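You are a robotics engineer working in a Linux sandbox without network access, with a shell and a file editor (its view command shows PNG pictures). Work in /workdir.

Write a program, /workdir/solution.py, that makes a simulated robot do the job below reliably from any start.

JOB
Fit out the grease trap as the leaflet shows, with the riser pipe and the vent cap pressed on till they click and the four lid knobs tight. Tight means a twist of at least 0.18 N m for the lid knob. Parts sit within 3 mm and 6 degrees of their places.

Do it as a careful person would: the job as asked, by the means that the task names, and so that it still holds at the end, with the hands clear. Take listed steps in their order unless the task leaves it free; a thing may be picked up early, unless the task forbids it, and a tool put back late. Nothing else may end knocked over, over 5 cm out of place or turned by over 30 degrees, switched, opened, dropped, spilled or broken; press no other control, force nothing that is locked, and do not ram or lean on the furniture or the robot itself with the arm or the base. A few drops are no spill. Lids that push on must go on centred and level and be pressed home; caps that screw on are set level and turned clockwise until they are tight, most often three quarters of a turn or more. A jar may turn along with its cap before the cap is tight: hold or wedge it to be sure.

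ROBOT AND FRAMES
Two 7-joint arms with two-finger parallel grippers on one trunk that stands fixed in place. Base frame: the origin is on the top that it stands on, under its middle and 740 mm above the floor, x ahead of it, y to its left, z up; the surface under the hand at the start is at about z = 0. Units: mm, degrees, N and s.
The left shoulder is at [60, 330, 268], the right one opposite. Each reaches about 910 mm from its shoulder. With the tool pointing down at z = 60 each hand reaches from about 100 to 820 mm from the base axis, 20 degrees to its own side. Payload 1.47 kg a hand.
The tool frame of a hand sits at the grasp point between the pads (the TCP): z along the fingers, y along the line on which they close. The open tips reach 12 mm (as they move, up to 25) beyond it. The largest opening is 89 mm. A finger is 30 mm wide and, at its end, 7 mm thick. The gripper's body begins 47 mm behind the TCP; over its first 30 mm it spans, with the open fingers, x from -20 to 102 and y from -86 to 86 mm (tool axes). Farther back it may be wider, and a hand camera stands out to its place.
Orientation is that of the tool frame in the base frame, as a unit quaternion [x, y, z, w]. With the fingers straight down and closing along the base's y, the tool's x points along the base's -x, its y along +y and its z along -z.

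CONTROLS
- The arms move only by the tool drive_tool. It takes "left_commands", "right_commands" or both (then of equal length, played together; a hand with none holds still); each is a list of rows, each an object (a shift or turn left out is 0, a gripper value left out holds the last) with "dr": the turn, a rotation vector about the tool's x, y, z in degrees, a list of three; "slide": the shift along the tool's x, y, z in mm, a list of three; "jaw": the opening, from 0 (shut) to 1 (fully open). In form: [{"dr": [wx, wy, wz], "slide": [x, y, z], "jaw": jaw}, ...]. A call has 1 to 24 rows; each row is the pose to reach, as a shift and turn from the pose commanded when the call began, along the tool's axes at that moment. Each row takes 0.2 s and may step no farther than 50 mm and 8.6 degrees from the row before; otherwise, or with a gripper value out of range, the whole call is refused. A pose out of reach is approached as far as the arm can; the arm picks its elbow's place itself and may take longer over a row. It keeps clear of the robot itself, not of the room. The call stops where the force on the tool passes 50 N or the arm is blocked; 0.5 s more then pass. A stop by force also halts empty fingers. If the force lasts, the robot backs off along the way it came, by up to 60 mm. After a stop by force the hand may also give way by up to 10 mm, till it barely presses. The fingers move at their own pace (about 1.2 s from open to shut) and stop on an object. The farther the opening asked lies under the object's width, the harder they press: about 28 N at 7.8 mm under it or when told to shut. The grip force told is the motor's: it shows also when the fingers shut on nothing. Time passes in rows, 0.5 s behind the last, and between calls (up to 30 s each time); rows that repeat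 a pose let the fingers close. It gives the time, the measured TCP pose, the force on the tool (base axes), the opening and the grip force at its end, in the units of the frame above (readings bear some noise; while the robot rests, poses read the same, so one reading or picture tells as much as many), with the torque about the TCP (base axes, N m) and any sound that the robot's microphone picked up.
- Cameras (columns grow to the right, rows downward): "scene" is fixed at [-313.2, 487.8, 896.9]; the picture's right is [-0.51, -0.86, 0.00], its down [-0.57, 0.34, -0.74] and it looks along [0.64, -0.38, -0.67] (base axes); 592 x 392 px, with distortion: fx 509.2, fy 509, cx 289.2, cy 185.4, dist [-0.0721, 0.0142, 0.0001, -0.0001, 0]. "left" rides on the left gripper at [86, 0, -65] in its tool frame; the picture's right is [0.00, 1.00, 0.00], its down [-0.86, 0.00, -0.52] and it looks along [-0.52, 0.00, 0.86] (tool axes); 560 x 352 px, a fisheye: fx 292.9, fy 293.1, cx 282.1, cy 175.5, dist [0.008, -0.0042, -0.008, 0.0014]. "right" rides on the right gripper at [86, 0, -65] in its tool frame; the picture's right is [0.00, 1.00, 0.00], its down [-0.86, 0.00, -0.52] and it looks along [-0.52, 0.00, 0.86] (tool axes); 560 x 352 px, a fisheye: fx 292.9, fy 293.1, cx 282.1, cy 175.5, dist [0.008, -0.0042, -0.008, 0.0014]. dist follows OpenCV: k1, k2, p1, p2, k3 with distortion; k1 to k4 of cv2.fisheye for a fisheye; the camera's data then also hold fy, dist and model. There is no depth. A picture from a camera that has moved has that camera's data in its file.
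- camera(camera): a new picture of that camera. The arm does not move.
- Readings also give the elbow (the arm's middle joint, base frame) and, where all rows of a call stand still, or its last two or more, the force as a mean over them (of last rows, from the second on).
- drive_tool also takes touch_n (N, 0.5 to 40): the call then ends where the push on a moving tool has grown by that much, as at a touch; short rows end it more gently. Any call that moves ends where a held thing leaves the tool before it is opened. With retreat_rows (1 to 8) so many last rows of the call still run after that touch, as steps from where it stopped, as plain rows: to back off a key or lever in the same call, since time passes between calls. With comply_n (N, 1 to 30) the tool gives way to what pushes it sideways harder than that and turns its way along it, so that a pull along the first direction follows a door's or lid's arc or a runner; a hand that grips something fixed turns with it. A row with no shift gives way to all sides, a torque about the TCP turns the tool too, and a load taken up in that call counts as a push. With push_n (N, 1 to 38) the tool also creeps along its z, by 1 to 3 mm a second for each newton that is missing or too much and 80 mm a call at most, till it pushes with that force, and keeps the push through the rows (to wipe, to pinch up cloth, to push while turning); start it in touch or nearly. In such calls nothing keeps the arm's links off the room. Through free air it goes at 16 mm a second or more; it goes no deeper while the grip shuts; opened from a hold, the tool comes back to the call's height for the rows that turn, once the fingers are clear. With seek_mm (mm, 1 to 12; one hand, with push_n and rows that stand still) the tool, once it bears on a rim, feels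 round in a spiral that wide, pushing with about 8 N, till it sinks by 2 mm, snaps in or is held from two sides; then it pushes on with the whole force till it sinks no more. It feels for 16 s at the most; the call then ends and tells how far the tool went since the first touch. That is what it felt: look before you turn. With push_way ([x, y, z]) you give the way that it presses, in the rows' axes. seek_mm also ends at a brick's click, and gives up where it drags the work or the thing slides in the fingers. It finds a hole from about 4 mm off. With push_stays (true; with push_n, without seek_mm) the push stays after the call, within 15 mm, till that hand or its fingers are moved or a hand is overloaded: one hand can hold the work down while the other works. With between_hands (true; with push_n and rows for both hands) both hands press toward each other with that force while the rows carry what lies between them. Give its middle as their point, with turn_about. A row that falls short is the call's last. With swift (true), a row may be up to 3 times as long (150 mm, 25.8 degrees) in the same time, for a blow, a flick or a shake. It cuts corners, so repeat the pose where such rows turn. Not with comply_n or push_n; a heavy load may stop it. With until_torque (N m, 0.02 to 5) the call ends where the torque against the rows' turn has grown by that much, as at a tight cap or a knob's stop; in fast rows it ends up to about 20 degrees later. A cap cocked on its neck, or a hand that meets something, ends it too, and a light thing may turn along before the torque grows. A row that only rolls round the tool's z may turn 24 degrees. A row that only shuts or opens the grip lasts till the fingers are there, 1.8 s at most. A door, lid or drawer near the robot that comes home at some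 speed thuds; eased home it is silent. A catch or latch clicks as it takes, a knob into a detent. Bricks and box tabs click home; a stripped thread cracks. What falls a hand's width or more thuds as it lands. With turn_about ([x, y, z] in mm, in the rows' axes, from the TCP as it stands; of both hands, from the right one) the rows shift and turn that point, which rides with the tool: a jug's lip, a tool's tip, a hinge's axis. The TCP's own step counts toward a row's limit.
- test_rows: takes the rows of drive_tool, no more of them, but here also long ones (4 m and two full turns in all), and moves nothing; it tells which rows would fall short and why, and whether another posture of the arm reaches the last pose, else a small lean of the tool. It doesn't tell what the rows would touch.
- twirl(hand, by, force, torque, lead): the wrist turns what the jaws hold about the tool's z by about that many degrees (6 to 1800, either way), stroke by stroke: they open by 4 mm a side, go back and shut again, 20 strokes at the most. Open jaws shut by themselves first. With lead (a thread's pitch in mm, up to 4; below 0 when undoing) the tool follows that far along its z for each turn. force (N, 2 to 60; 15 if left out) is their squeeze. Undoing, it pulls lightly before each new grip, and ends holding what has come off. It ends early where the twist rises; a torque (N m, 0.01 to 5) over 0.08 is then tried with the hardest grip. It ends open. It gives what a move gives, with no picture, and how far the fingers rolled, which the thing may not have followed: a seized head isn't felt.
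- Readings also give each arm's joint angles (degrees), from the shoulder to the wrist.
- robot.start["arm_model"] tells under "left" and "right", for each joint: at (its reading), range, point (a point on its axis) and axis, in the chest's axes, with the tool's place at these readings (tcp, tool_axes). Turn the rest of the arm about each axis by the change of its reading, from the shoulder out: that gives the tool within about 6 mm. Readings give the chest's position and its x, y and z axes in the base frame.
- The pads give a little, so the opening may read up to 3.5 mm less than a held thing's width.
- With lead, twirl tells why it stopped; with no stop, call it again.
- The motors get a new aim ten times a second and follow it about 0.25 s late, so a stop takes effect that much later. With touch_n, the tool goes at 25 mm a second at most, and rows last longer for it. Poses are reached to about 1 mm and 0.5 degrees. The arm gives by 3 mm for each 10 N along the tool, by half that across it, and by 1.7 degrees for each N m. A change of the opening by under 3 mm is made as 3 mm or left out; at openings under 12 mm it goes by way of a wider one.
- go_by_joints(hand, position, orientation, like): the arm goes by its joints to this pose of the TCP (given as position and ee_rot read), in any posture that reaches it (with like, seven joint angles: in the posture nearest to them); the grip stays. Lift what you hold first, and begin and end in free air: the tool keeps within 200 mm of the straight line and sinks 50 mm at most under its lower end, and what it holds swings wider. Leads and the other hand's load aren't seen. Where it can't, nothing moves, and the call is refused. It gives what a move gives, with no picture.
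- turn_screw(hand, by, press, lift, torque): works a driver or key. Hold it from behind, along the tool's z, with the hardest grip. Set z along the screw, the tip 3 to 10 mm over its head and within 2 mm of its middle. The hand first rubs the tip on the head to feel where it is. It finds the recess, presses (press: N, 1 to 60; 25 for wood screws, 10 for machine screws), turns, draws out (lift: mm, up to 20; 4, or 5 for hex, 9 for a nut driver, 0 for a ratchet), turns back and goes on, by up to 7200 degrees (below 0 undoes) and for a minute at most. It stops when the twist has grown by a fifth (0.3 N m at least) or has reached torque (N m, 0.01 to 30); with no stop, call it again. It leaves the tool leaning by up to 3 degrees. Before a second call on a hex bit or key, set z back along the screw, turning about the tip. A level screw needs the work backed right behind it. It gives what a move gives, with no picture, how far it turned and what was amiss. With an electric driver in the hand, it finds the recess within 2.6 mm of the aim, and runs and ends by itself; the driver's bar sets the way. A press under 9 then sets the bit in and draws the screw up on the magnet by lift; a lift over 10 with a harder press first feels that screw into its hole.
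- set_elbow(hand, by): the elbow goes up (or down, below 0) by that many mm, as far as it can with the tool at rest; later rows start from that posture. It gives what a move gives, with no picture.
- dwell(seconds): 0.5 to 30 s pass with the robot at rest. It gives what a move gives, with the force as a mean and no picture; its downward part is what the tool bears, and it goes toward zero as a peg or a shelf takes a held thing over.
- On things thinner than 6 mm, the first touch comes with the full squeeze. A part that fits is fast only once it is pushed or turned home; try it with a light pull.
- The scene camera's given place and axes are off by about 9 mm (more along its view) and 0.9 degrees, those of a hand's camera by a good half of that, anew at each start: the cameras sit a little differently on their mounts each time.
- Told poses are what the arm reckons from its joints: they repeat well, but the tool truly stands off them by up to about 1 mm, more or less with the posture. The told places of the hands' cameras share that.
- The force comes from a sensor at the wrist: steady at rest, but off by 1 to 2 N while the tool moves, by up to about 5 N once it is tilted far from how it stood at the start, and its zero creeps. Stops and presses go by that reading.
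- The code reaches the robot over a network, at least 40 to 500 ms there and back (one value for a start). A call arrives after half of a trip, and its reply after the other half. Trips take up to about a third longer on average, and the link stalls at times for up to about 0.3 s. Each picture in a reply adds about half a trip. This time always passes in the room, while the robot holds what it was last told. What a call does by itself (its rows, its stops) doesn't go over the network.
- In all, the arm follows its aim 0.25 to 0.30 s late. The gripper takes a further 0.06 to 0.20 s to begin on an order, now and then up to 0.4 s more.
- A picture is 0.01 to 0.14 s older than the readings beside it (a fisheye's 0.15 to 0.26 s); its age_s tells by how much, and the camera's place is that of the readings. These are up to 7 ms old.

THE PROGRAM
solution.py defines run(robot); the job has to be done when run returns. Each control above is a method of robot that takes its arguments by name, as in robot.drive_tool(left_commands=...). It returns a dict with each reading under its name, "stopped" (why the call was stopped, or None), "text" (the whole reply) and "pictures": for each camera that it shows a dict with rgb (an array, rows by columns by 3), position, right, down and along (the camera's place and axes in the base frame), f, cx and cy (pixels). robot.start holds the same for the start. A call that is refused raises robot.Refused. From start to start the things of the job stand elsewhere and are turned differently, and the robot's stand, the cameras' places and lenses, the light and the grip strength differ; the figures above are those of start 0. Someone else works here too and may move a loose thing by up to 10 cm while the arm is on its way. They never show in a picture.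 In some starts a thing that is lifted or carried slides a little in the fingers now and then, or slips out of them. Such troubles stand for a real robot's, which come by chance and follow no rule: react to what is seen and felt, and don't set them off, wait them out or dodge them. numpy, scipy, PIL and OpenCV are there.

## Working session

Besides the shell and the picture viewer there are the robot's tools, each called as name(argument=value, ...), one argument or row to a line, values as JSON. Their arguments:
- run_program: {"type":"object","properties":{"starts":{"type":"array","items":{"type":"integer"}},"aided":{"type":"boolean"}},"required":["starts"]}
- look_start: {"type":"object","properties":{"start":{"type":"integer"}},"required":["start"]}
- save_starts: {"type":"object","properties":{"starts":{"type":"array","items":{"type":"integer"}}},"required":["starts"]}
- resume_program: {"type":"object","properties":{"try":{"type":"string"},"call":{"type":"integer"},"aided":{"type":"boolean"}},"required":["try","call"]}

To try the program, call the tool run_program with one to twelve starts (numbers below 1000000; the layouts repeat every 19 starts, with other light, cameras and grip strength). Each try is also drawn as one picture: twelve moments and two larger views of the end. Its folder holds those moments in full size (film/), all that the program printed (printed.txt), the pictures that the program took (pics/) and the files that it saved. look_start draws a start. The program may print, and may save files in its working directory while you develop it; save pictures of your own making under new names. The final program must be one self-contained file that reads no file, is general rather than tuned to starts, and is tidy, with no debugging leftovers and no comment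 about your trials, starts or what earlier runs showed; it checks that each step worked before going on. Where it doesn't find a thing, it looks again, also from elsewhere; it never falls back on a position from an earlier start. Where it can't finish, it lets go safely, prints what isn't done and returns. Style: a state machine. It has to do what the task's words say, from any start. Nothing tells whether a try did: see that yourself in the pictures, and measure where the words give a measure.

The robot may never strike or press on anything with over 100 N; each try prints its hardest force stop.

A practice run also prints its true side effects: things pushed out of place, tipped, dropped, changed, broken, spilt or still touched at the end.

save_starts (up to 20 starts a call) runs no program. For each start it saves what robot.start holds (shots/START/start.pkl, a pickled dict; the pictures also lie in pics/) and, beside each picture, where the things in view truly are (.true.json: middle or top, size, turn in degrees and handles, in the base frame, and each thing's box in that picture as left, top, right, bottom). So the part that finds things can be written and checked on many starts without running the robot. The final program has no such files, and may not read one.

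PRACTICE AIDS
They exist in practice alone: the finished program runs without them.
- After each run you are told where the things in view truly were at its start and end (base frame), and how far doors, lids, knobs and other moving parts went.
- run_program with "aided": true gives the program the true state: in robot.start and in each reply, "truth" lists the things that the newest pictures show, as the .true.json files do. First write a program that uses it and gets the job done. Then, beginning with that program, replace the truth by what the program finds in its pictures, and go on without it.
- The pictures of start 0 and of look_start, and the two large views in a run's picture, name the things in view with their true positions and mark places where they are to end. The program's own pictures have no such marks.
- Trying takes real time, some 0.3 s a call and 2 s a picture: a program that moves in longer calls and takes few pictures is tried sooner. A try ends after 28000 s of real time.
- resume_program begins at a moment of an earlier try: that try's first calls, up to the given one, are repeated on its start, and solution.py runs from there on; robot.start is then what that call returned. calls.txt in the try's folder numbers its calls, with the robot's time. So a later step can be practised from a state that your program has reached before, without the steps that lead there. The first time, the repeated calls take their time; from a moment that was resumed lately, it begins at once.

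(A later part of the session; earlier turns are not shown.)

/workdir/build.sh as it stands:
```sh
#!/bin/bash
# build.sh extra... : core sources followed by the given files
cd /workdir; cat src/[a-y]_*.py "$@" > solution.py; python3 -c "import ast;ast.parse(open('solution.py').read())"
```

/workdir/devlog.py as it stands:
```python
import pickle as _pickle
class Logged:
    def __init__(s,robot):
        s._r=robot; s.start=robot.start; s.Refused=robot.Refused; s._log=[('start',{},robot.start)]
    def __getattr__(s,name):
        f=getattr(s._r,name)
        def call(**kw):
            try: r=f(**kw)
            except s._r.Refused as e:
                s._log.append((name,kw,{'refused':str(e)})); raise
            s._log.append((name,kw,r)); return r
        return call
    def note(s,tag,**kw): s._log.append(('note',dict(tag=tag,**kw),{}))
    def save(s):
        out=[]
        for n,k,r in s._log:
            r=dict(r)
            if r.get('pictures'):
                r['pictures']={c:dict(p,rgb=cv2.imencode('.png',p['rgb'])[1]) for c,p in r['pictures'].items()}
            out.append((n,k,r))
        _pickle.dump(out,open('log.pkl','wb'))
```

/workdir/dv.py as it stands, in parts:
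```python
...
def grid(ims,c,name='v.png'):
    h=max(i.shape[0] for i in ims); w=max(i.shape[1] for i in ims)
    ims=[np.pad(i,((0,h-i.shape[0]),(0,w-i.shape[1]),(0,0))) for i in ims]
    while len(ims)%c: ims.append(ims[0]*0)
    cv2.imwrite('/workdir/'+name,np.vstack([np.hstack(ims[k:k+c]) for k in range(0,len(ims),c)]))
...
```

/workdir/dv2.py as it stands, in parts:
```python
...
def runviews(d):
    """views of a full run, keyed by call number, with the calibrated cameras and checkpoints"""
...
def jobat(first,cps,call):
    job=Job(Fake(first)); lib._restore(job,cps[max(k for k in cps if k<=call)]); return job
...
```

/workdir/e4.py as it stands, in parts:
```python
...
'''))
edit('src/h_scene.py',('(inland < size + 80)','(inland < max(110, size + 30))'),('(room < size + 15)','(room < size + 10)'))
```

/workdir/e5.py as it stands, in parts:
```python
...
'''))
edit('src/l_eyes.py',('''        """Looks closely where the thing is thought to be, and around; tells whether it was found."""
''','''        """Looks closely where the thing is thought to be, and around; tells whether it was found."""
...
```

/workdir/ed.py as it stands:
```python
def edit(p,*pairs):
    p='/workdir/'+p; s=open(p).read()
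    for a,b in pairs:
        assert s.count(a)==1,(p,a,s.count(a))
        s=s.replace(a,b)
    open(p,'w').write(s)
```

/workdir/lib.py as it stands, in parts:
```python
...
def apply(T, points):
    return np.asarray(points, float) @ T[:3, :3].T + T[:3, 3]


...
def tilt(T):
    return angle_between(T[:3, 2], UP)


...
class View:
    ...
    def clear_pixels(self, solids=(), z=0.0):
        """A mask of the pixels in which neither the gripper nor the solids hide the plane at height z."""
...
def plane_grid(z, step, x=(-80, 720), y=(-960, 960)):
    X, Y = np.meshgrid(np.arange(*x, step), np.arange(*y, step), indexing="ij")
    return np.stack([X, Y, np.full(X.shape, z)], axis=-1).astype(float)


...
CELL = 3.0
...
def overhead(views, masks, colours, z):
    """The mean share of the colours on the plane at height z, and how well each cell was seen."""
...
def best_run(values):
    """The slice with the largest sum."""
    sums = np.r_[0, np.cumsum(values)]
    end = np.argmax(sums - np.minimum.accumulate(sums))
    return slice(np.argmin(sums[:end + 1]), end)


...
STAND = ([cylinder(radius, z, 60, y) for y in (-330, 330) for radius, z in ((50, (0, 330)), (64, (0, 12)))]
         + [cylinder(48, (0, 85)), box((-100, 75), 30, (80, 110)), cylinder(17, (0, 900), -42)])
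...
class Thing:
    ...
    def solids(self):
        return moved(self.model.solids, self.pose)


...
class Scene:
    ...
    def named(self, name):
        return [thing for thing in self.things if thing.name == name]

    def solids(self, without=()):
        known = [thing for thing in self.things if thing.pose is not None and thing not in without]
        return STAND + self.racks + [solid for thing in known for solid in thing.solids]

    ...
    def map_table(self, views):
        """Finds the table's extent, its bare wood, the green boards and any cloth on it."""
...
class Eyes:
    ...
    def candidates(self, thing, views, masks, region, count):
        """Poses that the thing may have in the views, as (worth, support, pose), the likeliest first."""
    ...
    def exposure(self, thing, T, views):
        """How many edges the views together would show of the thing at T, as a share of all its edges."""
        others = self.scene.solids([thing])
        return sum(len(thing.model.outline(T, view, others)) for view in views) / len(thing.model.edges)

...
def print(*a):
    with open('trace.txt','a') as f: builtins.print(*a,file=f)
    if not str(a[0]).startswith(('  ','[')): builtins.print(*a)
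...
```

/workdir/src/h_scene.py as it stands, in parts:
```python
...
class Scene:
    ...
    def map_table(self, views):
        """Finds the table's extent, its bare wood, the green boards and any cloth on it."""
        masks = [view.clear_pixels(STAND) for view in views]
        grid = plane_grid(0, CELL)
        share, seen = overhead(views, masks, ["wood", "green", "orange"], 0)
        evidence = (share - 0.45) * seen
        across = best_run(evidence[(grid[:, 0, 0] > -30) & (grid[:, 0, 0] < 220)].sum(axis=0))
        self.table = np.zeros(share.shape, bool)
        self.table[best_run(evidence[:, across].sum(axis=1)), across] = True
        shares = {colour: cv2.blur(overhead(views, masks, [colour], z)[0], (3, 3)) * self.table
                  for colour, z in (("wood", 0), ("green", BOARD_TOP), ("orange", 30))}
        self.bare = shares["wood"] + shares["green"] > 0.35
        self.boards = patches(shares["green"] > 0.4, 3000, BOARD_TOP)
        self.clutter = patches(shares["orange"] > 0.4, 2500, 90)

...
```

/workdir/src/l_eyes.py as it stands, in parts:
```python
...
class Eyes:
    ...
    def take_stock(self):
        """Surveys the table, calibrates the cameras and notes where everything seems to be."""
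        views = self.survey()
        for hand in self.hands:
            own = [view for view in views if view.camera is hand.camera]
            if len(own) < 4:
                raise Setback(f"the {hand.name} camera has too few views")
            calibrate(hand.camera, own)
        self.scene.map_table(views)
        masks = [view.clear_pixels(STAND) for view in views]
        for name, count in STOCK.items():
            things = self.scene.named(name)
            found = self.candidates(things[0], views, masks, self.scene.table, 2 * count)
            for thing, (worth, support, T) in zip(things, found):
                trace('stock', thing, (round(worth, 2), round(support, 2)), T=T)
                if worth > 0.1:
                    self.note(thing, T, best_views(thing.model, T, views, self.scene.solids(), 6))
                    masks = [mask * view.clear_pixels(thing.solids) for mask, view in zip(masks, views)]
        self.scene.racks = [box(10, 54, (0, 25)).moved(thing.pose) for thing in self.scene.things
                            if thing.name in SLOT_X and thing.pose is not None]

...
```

```bash
cd /workdir; grep "stock knob.*t90\|stock knob.*t55\|stock knob.*t12" runs/049*/trace.txt runs/042*/trace.txt | cut -c1-120; cat > t92.py <<'E'
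from dv2 import *
ims=[]
for d in sys.argv[1:]:
    V,cps,R,first=runviews('runs/'+d); views=[V[k] for k in sorted(V)[:16]]
    masks = [view.clear_pixels(STAND) for view in views]; grid_=plane_grid(0,CELL)
    share, seen = overhead(views, masks, ["wood", "green", "orange"], 0)
    t=cps[sorted(cps)[1]]['scene']['table']; ac=t.any(0)
    prof=((share*seen)[:,ac].sum(1)/(seen[:,ac].sum(1)+1e-3))
    print(d,prof[-30:].round(2)*100)
    ims.append(cv2.resize(np.dstack([(share*seen*255).clip(0,255)]*2+[seen*255]).astype(np.uint8),None,fx=1.3,fy=1.3))
grid(ims,2)
E
python3 t92.py 049_start187 049_start192 049_start195 049_start184 049_start191 042_start118
```

```text
runs/049_start184/trace.txt:   54 stock knob (0.25, 0.49) at [275.1 510.8  21.5] t90.0
runs/049_start185/trace.txt:   53 stock knob (0.35, 0.65) at [249.  389.5  19.3] t12.6
runs/049_start187/trace.txt:   53 stock knob (0.38, 0.71) at [690.2 -13.1  13.5] t90.0
runs/049_start191/trace.txt:   54 stock knob (0.36, 0.54) at [154.8 720.4  11.8] t55.0
runs/042_start115/trace.txt:   54 stock knob (0.37, 0.54) at [158.3 723.8  13.5] t90.0
runs/042_start118/trace.txt:   53 stock knob (0.38, 0.55) at [  37.8 -117.7   13.5] t90.0
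049_start187 [64. 64. 65. 65. 64. 65. 68. 70. 70. 70. 70. 70. 70. 70. 69. 69. 69. 69. 68. 59. 50. 49. 49. 48. 48. 48. 48. 49. 49. 49.]
049_start192 [64. 65. 65. 65. 65. 65. 65. 68. 70. 71. 71. 71. 72. 72. 71. 71. 71. 71. 69. 59. 49. 49. 49. 48. 48. 48. 48. 48. 48. 48.]
049_start195 [64. 65. 65. 65. 64. 65. 68. 71. 71. 71. 71. 72. 72. 72. 71. 71. 71. 71. 70. 59. 51. 50. 50. 50. 50. 50. 50. 50. 50. 50.]
049_start184 [67. 67. 68. 68. 68. 68. 68. 68. 67. 67. 67. 67. 66. 66. 65. 65. 65. 65. 65. 64. 63. 64. 65. 66. 67. 67. 67. 67. 67. 66.]
049_start191 [66. 66. 67. 66. 66. 67. 67. 67. 67. 67. 67. 67. 67. 67. 67. 67. 67. 67. 67. 67. 67. 67. 67. 67. 67. 67. 68. 70. 70. 70.]
042_start118 [66. 67. 68. 68. 68. 68. 68. 68. 69. 71. 71. 71. 71. 71. 70. 70. 70. 70. 69. 59. 52. 50. 50. 50. 50. 51. 50. 50. 50. 50.]
```

View /workdir/v.png

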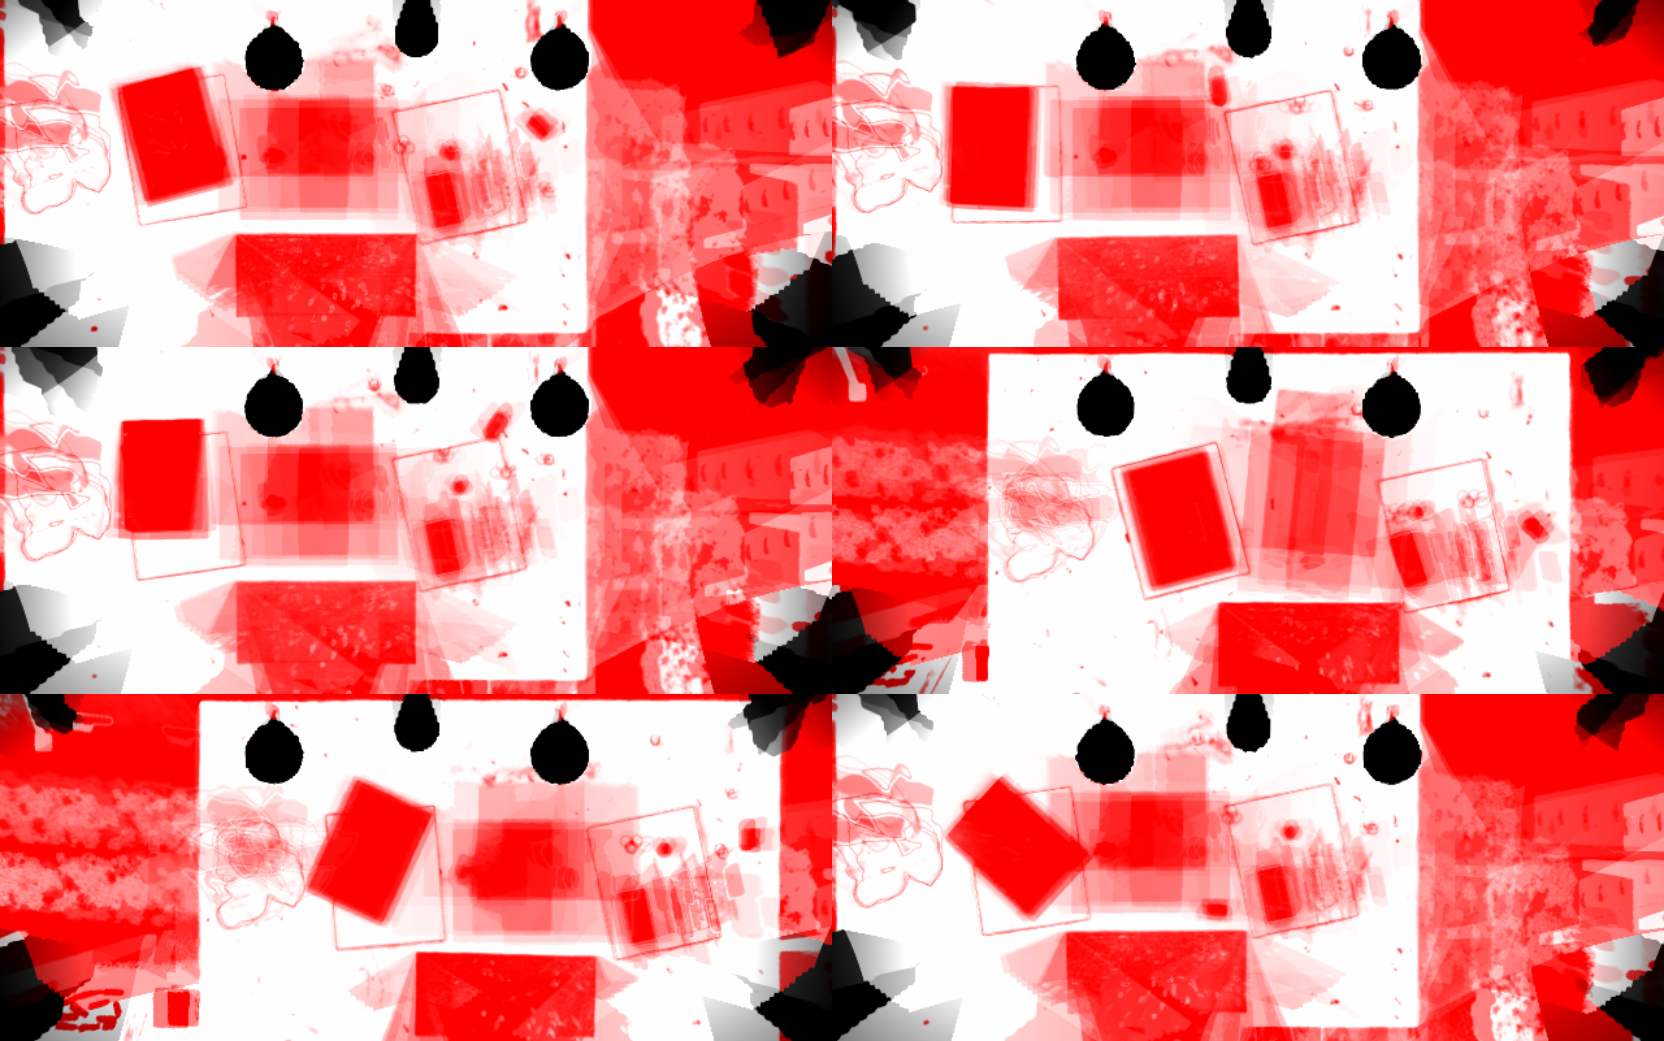

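```bash
cd /workdir; cat > t93.py <<'E'
from dv2 import *
import glob
for d in sorted(glob.glob('runs/'+sys.argv[1]+'*')):
    V,cps,R,first=runviews(d); views=[V[k] for k in sorted(V)[:16]]; job=jobat(first,cps,sorted(cps)[1]); sc=job.scene; E=job.eyes
    real=[t.centre for t in sc.named('knob')]
    if '187' in d: real[2]=np.array([262,-28,18.])
    for t in sc.named('knob')+sc.named('cap'): t.pose=None
    old=sc.table; boards,racks=sc.boards,sc.racks; sc.racks=[]
    sc.map_table(views); cells=plane_grid(0,CELL)[sc.table][:,:2]
    masks=[v.clear_pixels(STAND)*v.clear_pixels(sc.solids()) for v in views]; th=sc.named('knob')[0]
    F=E.candidates(th,views,masks,sc.table,8); out=[]
    for w,s,T in F[:7]:
        c=apply(T,th.model.middle); dd=min(np.linalg.norm((c-r)[:2]) for r in real)
        out.append('%s w%.2f t%d e%.1f'%('R' if dd<10 else 'x%d,%d'%(c[0],c[1]),w,tilt(T),E.exposure(th,T,views)))
    print(d[5:],cells.min(0),cells.max(0),' | '.join(out),flush=True)
E
(OMP_NUM_THREADS=1 python3 t93.py 049 > s1.txt 2>&1 & sleep 3; OMP_NUM_THREADS=1 python3 t93.py 042 > s2.txt 2>&1; wait); cat s1.txt s2.txt | cut -c1-230
```

```text
049_start184 [ -65. -600.] [718. 741.] R w0.42 t0 e7.4 | R w0.39 t0 e4.6 | R w0.30 t0 e5.8 | R w0.25 t89 e6.6 | x-32,-326 w0.16 t55 e3.4 | x184,57 w0.09 t55 e3.5 | x-29,328 w0.09 t89 e2.9
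049_start185 [ -68. -753.] [718. 594.] R w0.41 t0 e8.3 | R w0.35 t12 e7.7 | R w0.29 t0 e6.4 | R w0.27 t0 e6.5 | x691,-648 w0.15 t46 e2.2 | x344,-149 w0.12 t55 e1.1 | x660,-754 w0.10 t55 e0.7
049_start186 [ -65. -900.] [718. 444.] R w0.52 t0 e5.8 | R w0.43 t0 e8.4 | R w0.41 t0 e8.3 | R w0.37 t0 e7.6 | x-33,329 w0.13 t89 e3.1 | x316,-297 w0.09 t55 e0.6 | x343,-300 w0.09 t55 e0.9
049_start187 [ -80. -951.] [718. 411.] R w0.50 t0 e7.6 | R w0.47 t0 e8.4 | x690,-13 w0.36 t89 e1.3 | R w0.34 t0 e6.8 | R w0.32 t0 e7.3 | x691,0 w0.21 t89 e1.9 | x-19,328 w0.15 t55 e1.6
049_start188 [ -68. -804.] [718. 540.] R w0.56 t0 e5.5 | R w0.48 t0 e8.4 | R w0.43 t0 e8.9 | R w0.35 t0 e8.0 | x-33,328 w0.17 t54 e3.5 | x-24,-326 w0.14 t55 e2.6 | x420,-92 w0.11 t55 e2.1
049_start189 [ -65. -900.] [718. 444.] R w0.41 t0 e9.3 | R w0.35 t0 e6.8 | R w0.34 t0 e9.8 | R w0.31 t0 e7.2 | x255,-267 w0.30 t84 e1.3 | x-17,325 w0.14 t54 e1.4 | x316,-297 w0.11 t55 e0.7
049_start190 [ -65. -807.] [718. 543.] R w0.48 t0 e7.9 | R w0.46 t0 e7.7 | R w0.37 t0 e6.4 | R w0.36 t0 e7.5 | x661,-809 w0.22 t89 e1.1 | x661,-809 w0.19 t89 e1.1 | x-37,-328 w0.12 t55 e4.1
049_start191 [ -65. -501.] [718. 840.] R w0.47 t0 e7.8 | R w0.36 t55 e5.8 | R w0.32 t0 e5.2 | R w0.30 t0 e3.5 | x-23,-327 w0.17 t54 e2.2 | x305,101 w0.12 t55 e4.0 | x352,102 w0.09 t55 e3.5
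049_start192 [ -80. -951.] [718. 408.] R w0.46 t0 e6.9 | R w0.40 t0 e8.3 | R w0.36 t0 e9.8 | R w0.27 t0 e6.2 | x-18,325 w0.16 t54 e1.8 | x-28,-954 w0.16 t89 e2.9 | x-32,-330 w0.13 t89 e4.0
049_start193 [ -65. -903.] [718. 444.] R w0.42 t0 e7.5 | R w0.40 t0 e9.2 | R w0.32 t0 e10.0 | R w0.30 t0 e6.8 | x253,-61 w0.15 t89 e2.2 | x-16,327 w0.15 t55 e1.8 | x317,-297 w0.12 t55 e0.7
049_start194 [ -80. -954.] [718. 408.] R w0.53 t0 e7.8 | R w0.45 t0 e6.4 | R w0.43 t0 e8.5 | R w0.37 t0 e7.9 | x-31,329 w0.16 t89 e3.7 | x-25,-325 w0.15 t55 e3.1 | x-20,-953 w0.13 t89 e2.6
049_start195 [ -80. -951.] [718. 408.] R w0.50 t0 e4.9 | R w0.48 t0 e7.9 | R w0.42 t0 e9.1 | R w0.39 t0 e8.2 | x258,-356 w0.22 t63 e1.3 | x711,-16 w0.17 t55 e1.3 | x-18,325 w0.15 t55 e1.4
042_start115 [ -62. -504.] [718. 840.] R w0.51 t0 e8.5 | R w0.42 t55 e5.8 | R w0.36 t0 e3.8 | R w0.34 t0 e5.2 | x-36,-325 w0.15 t55 e3.4 | x-25,327 w0.10 t55 e3.0 | x346,98 w0.09 t55 e2.7
042_start116 [ -80. -951.] [718. 408.] R w0.56 t0 e6.9 | R w0.46 t0 e8.3 | R w0.40 t0 e9.0 | R w0.31 t0 e5.9 | x-23,327 w0.17 t55 e2.1 | x-32,-327 w0.16 t55 e3.9 | x-23,-955 w0.14 t55 e2.3
042_start117 [ -65. -903.] [718. 444.] R w0.34 t0 e9.1 | R w0.32 t0 e7.5 | R w0.27 t0 e9.6 | R w0.23 t0 e6.8 | x260,-252 w0.23 t55 e2.0 | x322,-644 w0.17 t89 e1.6 | x-20,327 w0.15 t55 e2.2
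042_start118 [ -80. -951.] [718. 408.] R w0.57 t0 e6.5 | R w0.49 t0 e8.5 | R w0.42 t54 e5.6 | R w0.39 t0 e8.0 | x689,-15 w0.23 t89 e1.3 | x-27,-952 w0.16 t55 e3.5 | x-19,327 w0.14 t55 e1.6
042_start119 [ -80. -954.] [718. 408.] R w0.51 t0 e4.8 | R w0.44 t0 e8.5 | R w0.37 t0 e8.8 | R w0.36 t0 e9.3 | x518,-953 w0.20 t55 e1.9 | x-24,-327 w0.17 t55 e2.2 | x-23,328 w0.17 t54 e2.1
042_start122 [ -65. -903.] [718. 444.] R w0.53 t0 e4.2 | R w0.40 t0 e9.7 | R w0.34 t0 e5.7 | R w0.32 t0 e6.9 | x256,-59 w0.20 t89 e2.5 | x-34,-328 w0.15 t54 e3.4 | x-40,333 w0.14 t55 e4.5
042_start123 [ -65. -903.] [718. 444.] R w0.45 t0 e7.6 | R w0.39 t0 e7.2 | R w0.38 t0 e8.4 | R w0.26 t0 e6.8 | x256,-62 w0.24 t89 e2.2 | x-19,327 w0.15 t55 e1.6 | x307,-298 w0.11 t55 e1.4
042_start125 [ -65. -951.] [718. 402.] R w0.47 t0 e8.4 | R w0.43 t0 e9.0 | R w0.32 t0 e7.5 | R w0.31 t0 e7.1 | x255,-110 w0.23 t89 e2.4 | x-36,329 w0.15 t55 e3.5 | x-4,-954 w0.14 t89 e2.2
042_start126 [ -65. -801.] [718. 540.] R w0.43 t0 e8.1 | R w0.38 t0 e8.4 | R w0.37 t0 e7.2 | R w0.35 t0 e5.1 | x-31,329 w0.13 t89 e2.5 | x694,-803 w0.11 t55 e0.8 | x225,-172 w0.10 t54 e2.1
042_start128 [ -65. -753.] [718. 591.] R w0.37 t0 e8.2 | R w0.35 t0 e7.7 | R w0.33 t0 e6.5 | R w0.30 t0 e6.4 | x-30,327 w0.12 t89 e2.9 | x354,-145 w0.10 t55 e1.2 | x317,-147 w0.09 t55 e1.0
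042_start129 [ -65. -903.] [718. 444.] R w0.49 t0 e7.6 | R w0.41 t0 e9.1 | R w0.39 t0 e8.8 | R w0.34 t0 e8.3 | x345,-297 w0.16 t54 e0.8 | x-33,-327 w0.14 t55 e3.4 | x-31,331 w0.12 t89 e2.6
042_start130 [ -80. -954.] [718. 408.] R w0.55 t0 e7.8 | R w0.46 t0 e8.3 | R w0.43 t0 e6.9 | R w0.32 t0 e7.2 | x688,-3 w0.21 t89 e2.2 | x267,-344 w0.17 t60 e0.2 | x-32,332 w0.16 t55 e3.3
```

```bash
cd /workdir; cat > e8.py <<'E'
from ed import edit
edit('src/l_eyes.py',("""            found = self.candidates(things[0], views, masks, self.scene.table, 2 * count)
""","""            found = self.candidates(things[0], views, masks, self.scene.table, 2 * count)
            if count > 1:           # chance likenesses hold in few views
                found.sort(key=lambda candidate: -candidate[0] * min(self.exposure(things[0], candidate[2], views), 4))
"""))
edit('src/h_scene.py',("""        self.table[best_run(evidence[:, across].sum(axis=1)), across] = True
""","""        self.table[best_run(evidence[:, across].sum(axis=1)), across] = True
        level = evidence[:, across].sum(axis=1) / (seen[:, across].sum(axis=1) + 1)
        far_edge = (level - np.roll(level, 4) < -0.14) & (grid[:, 0, 0] > 620)      # more wood may stand behind it
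        self.table[np.cumsum(far_edge) > 0] = False
"""))
E
PYTHONPATH=. python3 e8.py; cat > t94.py <<'E'
from dv2 import *
import glob
for d in sorted(glob.glob('runs/'+sys.argv[1]+'*')):
    V,cps,R,first=runviews(d); views=[V[k] for k in sorted(V)[:16]]; sc=Scene()
    sc.map_table(views); cells=plane_grid(0,CELL)[sc.table][:,:2]
    print(d[5:],cells.min(0),cells.max(0),flush=True)
E
(OMP_NUM_THREADS=1 python3 t94.py 049 > s1.txt 2>&1 & sleep 3; OMP_NUM_THREADS=1 python3 t94.py 042 > s2.txt 2>&1; wait); paste s1.txt s2.txt | cut -c1-230
```

```text
049_start184 [ -65. -600.] [718. 741.]	042_start115 [ -62. -504.] [718. 840.]
049_start185 [ -68. -753.] [718. 594.]	042_start116 [ -80. -951.] [685. 408.]
049_start186 [ -65. -900.] [718. 444.]	042_start117 [ -65. -903.] [718. 444.]
049_start187 [ -80. -951.] [688. 411.]	042_start118 [ -80. -951.] [688. 408.]
049_start188 [ -68. -804.] [718. 540.]	042_start119 [ -80. -954.] [685. 408.]
049_start189 [ -65. -900.] [718. 444.]	042_start122 [ -65. -903.] [718. 444.]
049_start190 [ -65. -807.] [718. 543.]	042_start123 [ -65. -903.] [718. 444.]
049_start191 [ -65. -501.] [718. 840.]	042_start125 [ -65. -951.] [718. 402.]
049_start192 [ -80. -951.] [688. 408.]	042_start126 [ -65. -801.] [718. 540.]
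049_start193 [ -65. -903.] [718. 444.]	042_start128 [ -65. -753.] [718. 591.]
049_start194 [ -80. -954.] [688. 408.]	042_start129 [ -65. -903.] [718. 444.]
049_start195 [ -80. -951.] [688. 408.]	042_start130 [ -80. -954.] [685. 408.]
```

```bash
cd /workdir; cat h3.py; cat rs.py
```

```text
# practice only: drops parts on purpose. cfg drops={name:(low,high) share of the way}
def setup(job,rb):
    rng=np.random.default_rng(int(abs(rb.start['left_position'][0]*10+rb.start['pictures']['left']['f']*1000))+_G.get('seed',0))
    todo=dict(_G['drops']); _G.get('onebaffle') and todo.pop(['inlet baffle','outlet baffle'][rng.integers(2)]); go=job.mover.go; fin=job.finish; choose=job.choose
    def truth(name): return [(t['centre'],t['yaw'],t['tilt']) for t in _last('truth') or [] if NM.get(t['name'])==name]
    def go2(hand,goal,posture):
        if not(hand.load and hand.load.name in todo and job.state.name in _G.get('states',('INSERT','SET_DOWN'))): return go(hand,goal,posture)
        share=rng.uniform(*todo.pop(hand.load.name))
        for o in job.hands:
            if o is not hand: job.mover.park(o)
        route=[hand.joints]+next(job.planner.routes(hand,posture)); path=np.vstack([np.linspace(a,b,20) for a,b in zip(route,route[1:])])
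        T=hand.arm.forward(path)[0]; s=np.r_[0,np.cumsum(np.linalg.norm(np.diff(T[:,:3,3],axis=0),axis=1))]; k=int(np.searchsorted(s,min(share,1)*s[-1]-1e-6))
        if _G.get('over'): k=int(np.argmin(np.linalg.norm(T[:,:2,3]-job.scene.tank.pose[:2,3],axis=1))); share=min(share,.99)
        if share>=1: go(hand,goal,posture)
        elif s[k]>15: go(hand,T[k],path[k])
        v=(T[min(k+1,len(T)-1)]-T[k])[:3,3]; v=unit(v*(1,1,0))*_G.get('speed',20)@hand.aim[:3,:3]*(share<1); j=(hand.opening+12)/FULL_OPENING
        hand.drive([{'slide':list(v*(i+1)),'jaw':j} for i in range(3)]); hand.open_to(0); hand.rest()
        print('DROPPED',hand.load.name,'share %.2f'%share,hand.tool[:3,3].round()); raise Setback('dropped on purpose')
    def fin2():
        if job.thing and not job.thing.done and job.thing.name!=_G['until']:
            print('GAVE UP',job.thing.name,truth(job.thing.name)); job.thing.done=True
            if job.thing.name in _G.get('stopfail',()): return fin()
            for h in job.hands: job.put_straight_down(h)
            return State.CHOOSE
        return fin()
    def choose2():
        if job.thing and job.thing.done: print('DONE',job.thing.name,truth(job.thing.name),'setbacks',job.setbacks,'plans',job.plans)
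        for n in _G.get('skip',()):
            for t in job.scene.named(n): t.done=True
        one=_G.get('one') and job.thing and job.thing.done
        if _G.get('oneknob') and job.thing and job.thing.name=='knob':
            for t in job.scene.named('knob'): t.done=True
        s=choose()
        if one: job.finish=fin
        return State.FINISH if one or job.thing.name==_G['until'] else s
    job.mover.go=go2; job.finish=fin2; job.choose=choose2
setup(job,rb); job.run()
# rs.py until run:call ...
import sys,pickle,os
R=[]
for a in sys.argv[2:]:
    d,c=a.split(':'); c=int(c); L=[x for x in pickle.load(open(f'runs/{d}/log.pkl','rb')) if x[0]!='note']; b=int(open(f'runs/{d}/base.txt').read()) if os.path.exists(f'runs/{d}/base.txt') else 0
    r=[x[2] for x in L[:c-b+1] if 'time_s' in x[2] and 'left_position' in x[2]][-1]; R.append((d,c,[r['time_s'],*r['right_position'],*r['left_position']]))
open('cfg.txt','w').write(repr(dict(resumes=R,hook='h3.py',until=sys.argv[1].replace('_',' '),drops={}))); os.system('./build.sh devlog.py devrun.py')
```

```bash
cd /workdir; echo "dict(hook='h3.py',until='x',onebaffle=1,oneknob=1,speed=30,seed=9,drops={'riser':(0,1.1),'inlet baffle':(0,1.1),'outlet baffle':(0,1.1),'knob':(0,1.1),'cap':(0,1.1)})" > cfg.txt; ./build.sh devlog.py devrun.py
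```

```text
(no output)
```

run_program(
  starts=[196,197,198,199,200,201,202,203,204,205,206,207],
  aided=true,
)

```text
start 196: the program ran to its end; ended at 1486 s after 660 calls; force stops 0; side effects: none; picture: runs/050_start196/film.png
truly, at the start (base frame, mm): grease trap tank middle [335.0, 340.0, 67.0], turned -90.0 degrees; inlet baffle middle [397.0, 745.0, 59.0], turned -78.0 degrees; outlet baffle middle [407.0, 696.0, 57.0], turned -78.0 degrees; strainer basket middle [449.0, 632.0, 59.0], turned 105.0 degrees; trap lid middle [249.0, 19.0, 37.0], turned -27.0 degrees; riser pipe middle [167.0, 481.0, 19.0], turned 121.0 degrees; lid knob middle [266.0, 833.0, 10.0], turned -148.0 degrees; lid knob middle [351.0, 522.0, 18.0], turned 177.0 degrees; lid knob middle [63.0, 670.0, 10.0], turned 64.0 degrees; lid knob middle [218.0, 703.0, 18.0], turned -85.0 degrees; vent cap middle [330.0, 636.0, 18.0], turned 26.0 degrees; trap lid board middle [320.0, 45.0, 9.0], turned -85.0 degrees; orange work t-shirt middle [312.0, -268.0, 44.0], its own corners (two of the hem, then the upper outer ends) [[320.0, -362.0, 3.0], [294.0, -258.0, 2.0], [441.0, -349.0, 12.0], [253.0, -337.0, 1.0]], the middle of its top edge [344.0, -158.0, 5.0], 12% lying open; leaflet middle [620.0, 331.0, 133.0], turned -91.0 degrees
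truly, at the end (base frame, mm): grease trap tank middle [335.0, 340.0, 67.0], turned -90.0 degrees; trap lid middle [335.0, 340.0, 138.0], turned -90.0 degrees; lid knob middle [266.0, 833.0, 10.0], turned -148.0 degrees; lid knob middle [343.0, 488.0, 13.0], turned 147.0 degrees; lid knob middle [420.0, 440.0, 131.0], turned 5.0 degrees; lid knob middle [218.0, 703.0, 18.0], turned -85.0 degrees; vent cap middle [335.0, 250.0, 134.0], turned 83.0 degrees
truly, parts that move: green trial tile slides from 0 (shut) to 4 (open) mm: 0 at the start, 0 to 0 on the way, 0 at the end; cream trial tile slides from 0 (shut) to 4 (open) mm: 0 at the start, 0 to 0 on the way, 0 at the end; tile snapper lever turns from 0 (shut) to 55 (open) degrees: -0 at the start, -0 to -0 on the way, -0 at the end; snapper wheel stem slides from 0 (shut) to 4 (open) mm: -0 at the start, -0 to -0 on the way, -0 at the end; snapper scoring wheel turns from 0 (shut) to 360 (open) degrees: 0 at the start, 0 to 0 on the way, 0 at the end; snapper scoring carriage slides from 0 (shut) to 270 (open) mm: -0 at the start, -0 to -0 on the way, -0 at the end
DROPPED riser share 0.79 [269. 650. 228.]
Setback in SET_DOWN: dropped on purpose
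Setback in RECOVER: the riser slipped out of the fingers
Setback in PRESS: the riser did not click
DONE riser [([335.0, 250.0, 80.0], -127.0, 0)] setbacks 3 plans 3
DROPPED inlet baffle share 0.52 [382. 443. 313.]
Setback in INSERT: dropped on purpose
Setback in RECOVER: the inlet baffle slipped out of the fingers
DONE inlet baffle [([336.0, 385.0, 62.0], 90.0, 0)] setbacks 2 plans 3
DONE outlet baffle [([336.0, 290.0, 60.0], -90.0, 0)] setbacks 0 plans 1
DONE basket [([336.0, 426.0, 62.0], -90.0, 0)] setbacks 0 plans 1
DONE lid [([335.0, 340.0, 138.0], -90.0, 0)] setbacks 0 plans 1
DROPPED knob share 0.15 [243. 644. 218.]
Setback in INSERT: dropped on purpose
Setback in RECOVER: the knob slipped out of the fingers
DONE knob [([266.0, 833.0, 10.0], -148.0, 0), ([343.0, 488.0, 13.0], 147.0, 90), ([420.0, 440.0, 131.0], 5.0, 0), ([218.0, 703.0, 18.0], -85.0, 0)] setbacks 2 plans 4
DROPPED cap share 0.31 [400. 415. 221.]
Setback in INSERT: dropped on purpose
Setback in RECOVER: the cap slipped out of the fingers
Setback in SET_DOWN: there is no clear way for the left hand
DONE cap [([335.0, 250.0, 134.0], 83.0, 0)] setbacks 3 plans 4
The grease trap is fitted out.

start 197: the program ran to its end; ended at 1404 s after 639 calls; force stops 0; side effects: none; picture: runs/050_start197/film.png
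truly, at the start (base frame, mm): grease trap tank middle [335.0, -210.0, 67.0], turned -90.0 degrees; inlet baffle middle [397.0, 195.0, 59.0], turned -78.0 degrees; outlet baffle middle [407.0, 146.0, 57.0], turned -78.0 degrees; strainer basket middle [439.0, 44.0, 59.0], turned 24.0 degrees; trap lid middle [276.0, -511.0, 38.0], turned 8.0 degrees; riser pipe middle [523.0, 45.0, 26.0], turned 63.0 degrees; lid knob middle [30.0, 117.0, 10.0], turned -137.0 degrees; lid knob middle [172.0, -35.0, 10.0], turned -74.0 degrees; lid knob middle [363.0, 259.0, 10.0], turned -87.0 degrees; lid knob middle [117.0, 250.0, 10.0], turned 162.0 degrees; vent cap middle [297.0, 97.0, 18.0], turned -78.0 degrees; trap parts board middle [355.0, 100.0, 17.0], turned -78.0 degrees; leaflet middle [610.0, -214.0, 133.0], turned -91.0 degrees
truly, at the end (base frame, mm): grease trap tank middle [335.0, -210.0, 67.0], turned -90.0 degrees; trap lid middle [334.0, -211.0, 138.0], turned -90.0 degrees; lid knob middle [250.0, -110.0, 131.0], turned -129.0 degrees; lid knob middle [172.0, -35.0, 10.0], turned -74.0 degrees; lid knob middle [363.0, 259.0, 10.0], turned -87.0 degrees; lid knob middle [117.0, 250.0, 10.0], turned 162.0 degrees; vent cap middle [335.0, -301.0, 134.0], turned -51.0 degrees
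truly, parts that move: snapper wheel stem slides from 0 (shut) to 4 (open) mm: -0 at the start, -0 to -0 on the way, -0 at the end; snapper scoring wheel turns from 0 (shut) to 360 (open) degrees: -0 at the start, -0 to -0 on the way, -0 at the end; snapper scoring carriage slides from 0 (shut) to 270 (open) mm: 0 at the start, 0 to 0 on the way, 0 at the end
DROPPED riser share 0.08 [550. 144. 214.]
Setback in SET_DOWN: dropped on purpose
Setback in RECOVER: the riser slipped out of the fingers
DONE riser [([335.0, -300.0, 80.0], -76.0, 0)] setbacks 2 plans 4
DROPPED inlet baffle share 0.87 [ 313. -204.  291.]
Setback in INSERT: dropped on purpose
Setback in RECOVER: the inlet baffle slipped out of the fingers
DONE inlet baffle [([336.0, -165.0, 62.0], 90.0, 0)] setbacks 2 plans 4
DONE outlet baffle [([335.0, -260.0, 60.0], 90.0, 0)] setbacks 0 plans 1
DONE basket [([334.0, -125.0, 62.0], 90.0, 0)] setbacks 0 plans 1
DONE lid [([334.0, -211.0, 138.0], -90.0, 0)] setbacks 0 plans 1
DROPPED knob share 0.98 [ 253. -107.  219.]
Setback in INSERT: dropped on purpose
Setback in RECOVER: the knob slipped out of the fingers
DONE knob [([250.0, -110.0, 131.0], -129.0, 0), ([172.0, -35.0, 10.0], -74.0, 0), ([363.0, 259.0, 10.0], -87.0, 0), ([117.0, 250.0, 10.0], 162.0, 0)] setbacks 2 plans 1
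DROPPED cap share 0.61 [ 370. -242.  233.]
Setback in INSERT: dropped on purpose
Setback in RECOVER: the cap slipped out of the fingers
Setback in PLAN: no hand can take the cap as it lies
Setback in PLAN: no hand can take the cap as it lies
DONE cap [([335.0, -301.0, 134.0], -51.0, 0)] setbacks 4 plans 5
The grease trap is fitted out.

start 198: the program ran to its end; ended at 2072 s after 1054 calls; force stops 0; side effects: none; picture: runs/050_start198/film.png
truly, at the start (base frame, mm): grease trap tank middle [335.0, -160.0, 67.0], turned -90.0 degrees; inlet baffle middle [396.0, 245.0, 59.0], turned -78.0 degrees; outlet baffle middle [407.0, 196.0, 57.0], turned -78.0 degrees; strainer basket middle [460.0, 113.0, 59.0], turned -175.0 degrees; trap lid middle [328.0, -492.0, 38.0], turned 4.0 degrees; riser pipe middle [327.0, 38.0, 27.0], turned -46.0 degrees; lid knob middle [434.0, 366.0, 10.0], turned 58.0 degrees; lid knob middle [16.0, 128.0, 10.0], turned -112.0 degrees; lid knob middle [259.0, 218.0, 18.0], turned 103.0 degrees; lid knob middle [339.0, 318.0, 10.0], turned -110.0 degrees; vent cap middle [332.0, 116.0, 18.0], turned 7.0 degrees; trap parts board middle [355.0, 150.0, 17.0], turned -78.0 degrees; leaflet middle [612.0, -161.0, 133.0], turned -88.0 degrees
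truly, at the end (base frame, mm): grease trap tank middle [335.0, -160.0, 67.0], turned -90.0 degrees; inlet baffle middle [269.0, 67.0, 59.0], turned -97.0 degrees; trap lid middle [336.0, -160.0, 138.0], turned -90.0 degrees; lid knob middle [434.0, 366.0, 10.0], turned 58.0 degrees; lid knob middle [420.0, -260.0, 131.0], turned -69.0 degrees; lid knob middle [259.0, 218.0, 18.0], turned 103.0 degrees; lid knob middle [339.0, 318.0, 10.0], turned -110.0 degrees; vent cap middle [336.0, -250.0, 135.0], turned 158.0 degrees
truly, parts that move: tile snapper lever turns from 0 (shut) to 55 (open) degrees: -0 at the start, -0 to -0 on the way, -0 at the end; snapper wheel stem slides from 0 (shut) to 4 (open) mm: -0 at the start, -0 to -0 on the way, -0 at the end; snapper scoring wheel turns from 0 (shut) to 360 (open) degrees: 0 at the start, 0 to 0 on the way, 0 at the end
DROPPED riser share 0.36 [222.  74. 212.]
Setback in SET_DOWN: dropped on purpose
Setback in RECOVER: the riser slipped out of the fingers
DONE riser [([335.0, -250.0, 80.0], -93.0, 0)] setbacks 2 plans 3
DROPPED inlet baffle share 0.35 [407.  14. 297.]
Setback in INSERT: dropped on purpose
Setback in RECOVER: the inlet baffle slipped out of the fingers
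Setback in LOCATE: the inlet baffle is nowhere to be seen
Setback in LOCATE: the inlet baffle is nowhere to be seen
Setback in LOCATE: the inlet baffle is nowhere to be seen
GAVE UP inlet baffle [([270.0, 66.0, 59.0], -90.0, 180)]
DONE inlet baffle [([270.0, 66.0, 59.0], -90.0, 180)] setbacks 11 plans 1
DONE outlet baffle [([334.0, -210.0, 60.0], -90.0, 0)] setbacks 0 plans 1
DONE basket [([335.0, -74.0, 62.0], -90.0, 0)] setbacks 0 plans 1
DONE lid [([336.0, -160.0, 138.0], -90.0, 0)] setbacks 0 plans 1
DROPPED knob share 0.72 [ 423. -196.  216.]
Setback in INSERT: dropped on purpose
Setback in RECOVER: the knob slipped out of the fingers
DONE knob [([434.0, 366.0, 10.0], 58.0, 0), ([420.0, -260.0, 131.0], -69.0, 0), ([259.0, 218.0, 18.0], 103.0, 0), ([339.0, 318.0, 10.0], -110.0, 0)] setbacks 2 plans 2
Setback in PICK: the cap is no longer where it was
DROPPED cap share 0.82 [ 322. -288.  227.]
Setback in INSERT: dropped on purpose
Setback in RECOVER: the cap slipped out of the fingers
DONE cap [([336.0, -250.0, 135.0], 158.0, 0)] setbacks 3 plans 3
The grease trap is fitted out.

start 199: the program ran to its end; ended at 1415 s after 686 calls; force stops 0; side effects: trap knob1 on the floor; picture: runs/050_start199/film.png
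truly, at the start (base frame, mm): grease trap tank middle [335.0, -160.0, 67.0], turned -90.0 degrees; inlet baffle middle [397.0, 245.0, 59.0], turned -78.0 degrees; outlet baffle middle [407.0, 196.0, 57.0], turned -78.0 degrees; strainer basket middle [430.0, 109.0, 59.0], turned -78.0 degrees; trap lid middle [305.0, -492.0, 38.0], turned 14.0 degrees; riser pipe middle [278.0, 347.0, 19.0], turned 121.0 degrees; lid knob middle [347.0, 66.0, 18.0], turned 55.0 degrees; lid knob middle [154.0, 237.0, 10.0], turned 99.0 degrees; lid knob middle [562.0, 232.0, 10.0], turned -53.0 degrees; lid knob middle [178.0, 30.0, 10.0], turned -1.0 degrees; vent cap middle [297.0, 147.0, 18.0], turned -78.0 degrees; leaflet middle [606.0, -183.0, 133.0], turned -90.0 degrees; trap parts board middle [355.0, 150.0, 17.0], turned -78.0 degrees; trap lid board middle [305.0, -492.0, 9.0], turned -76.0 degrees
truly, at the end (base frame, mm): grease trap tank middle [335.0, -160.0, 67.0], turned -90.0 degrees; inlet baffle middle [335.0, -116.0, 62.0], turned 90.0 degrees; outlet baffle middle [335.0, -210.0, 60.0], turned -90.0 degrees; strainer basket middle [334.0, -74.0, 62.0], turned -90.0 degrees; trap lid middle [336.0, -161.0, 138.0], turned -90.0 degrees; riser pipe middle [335.0, -250.0, 80.0], turned -116.0 degrees; lid knob middle [371.0, -21.0, 13.0], turned 163.0 degrees; lid knob middle [562.0, 232.0, 10.0], turned -53.0 degrees; lid knob middle [178.0, 30.0, 10.0], turned -1.0 degrees; vent cap middle [336.0, -251.0, 134.0], turned -43.0 degrees
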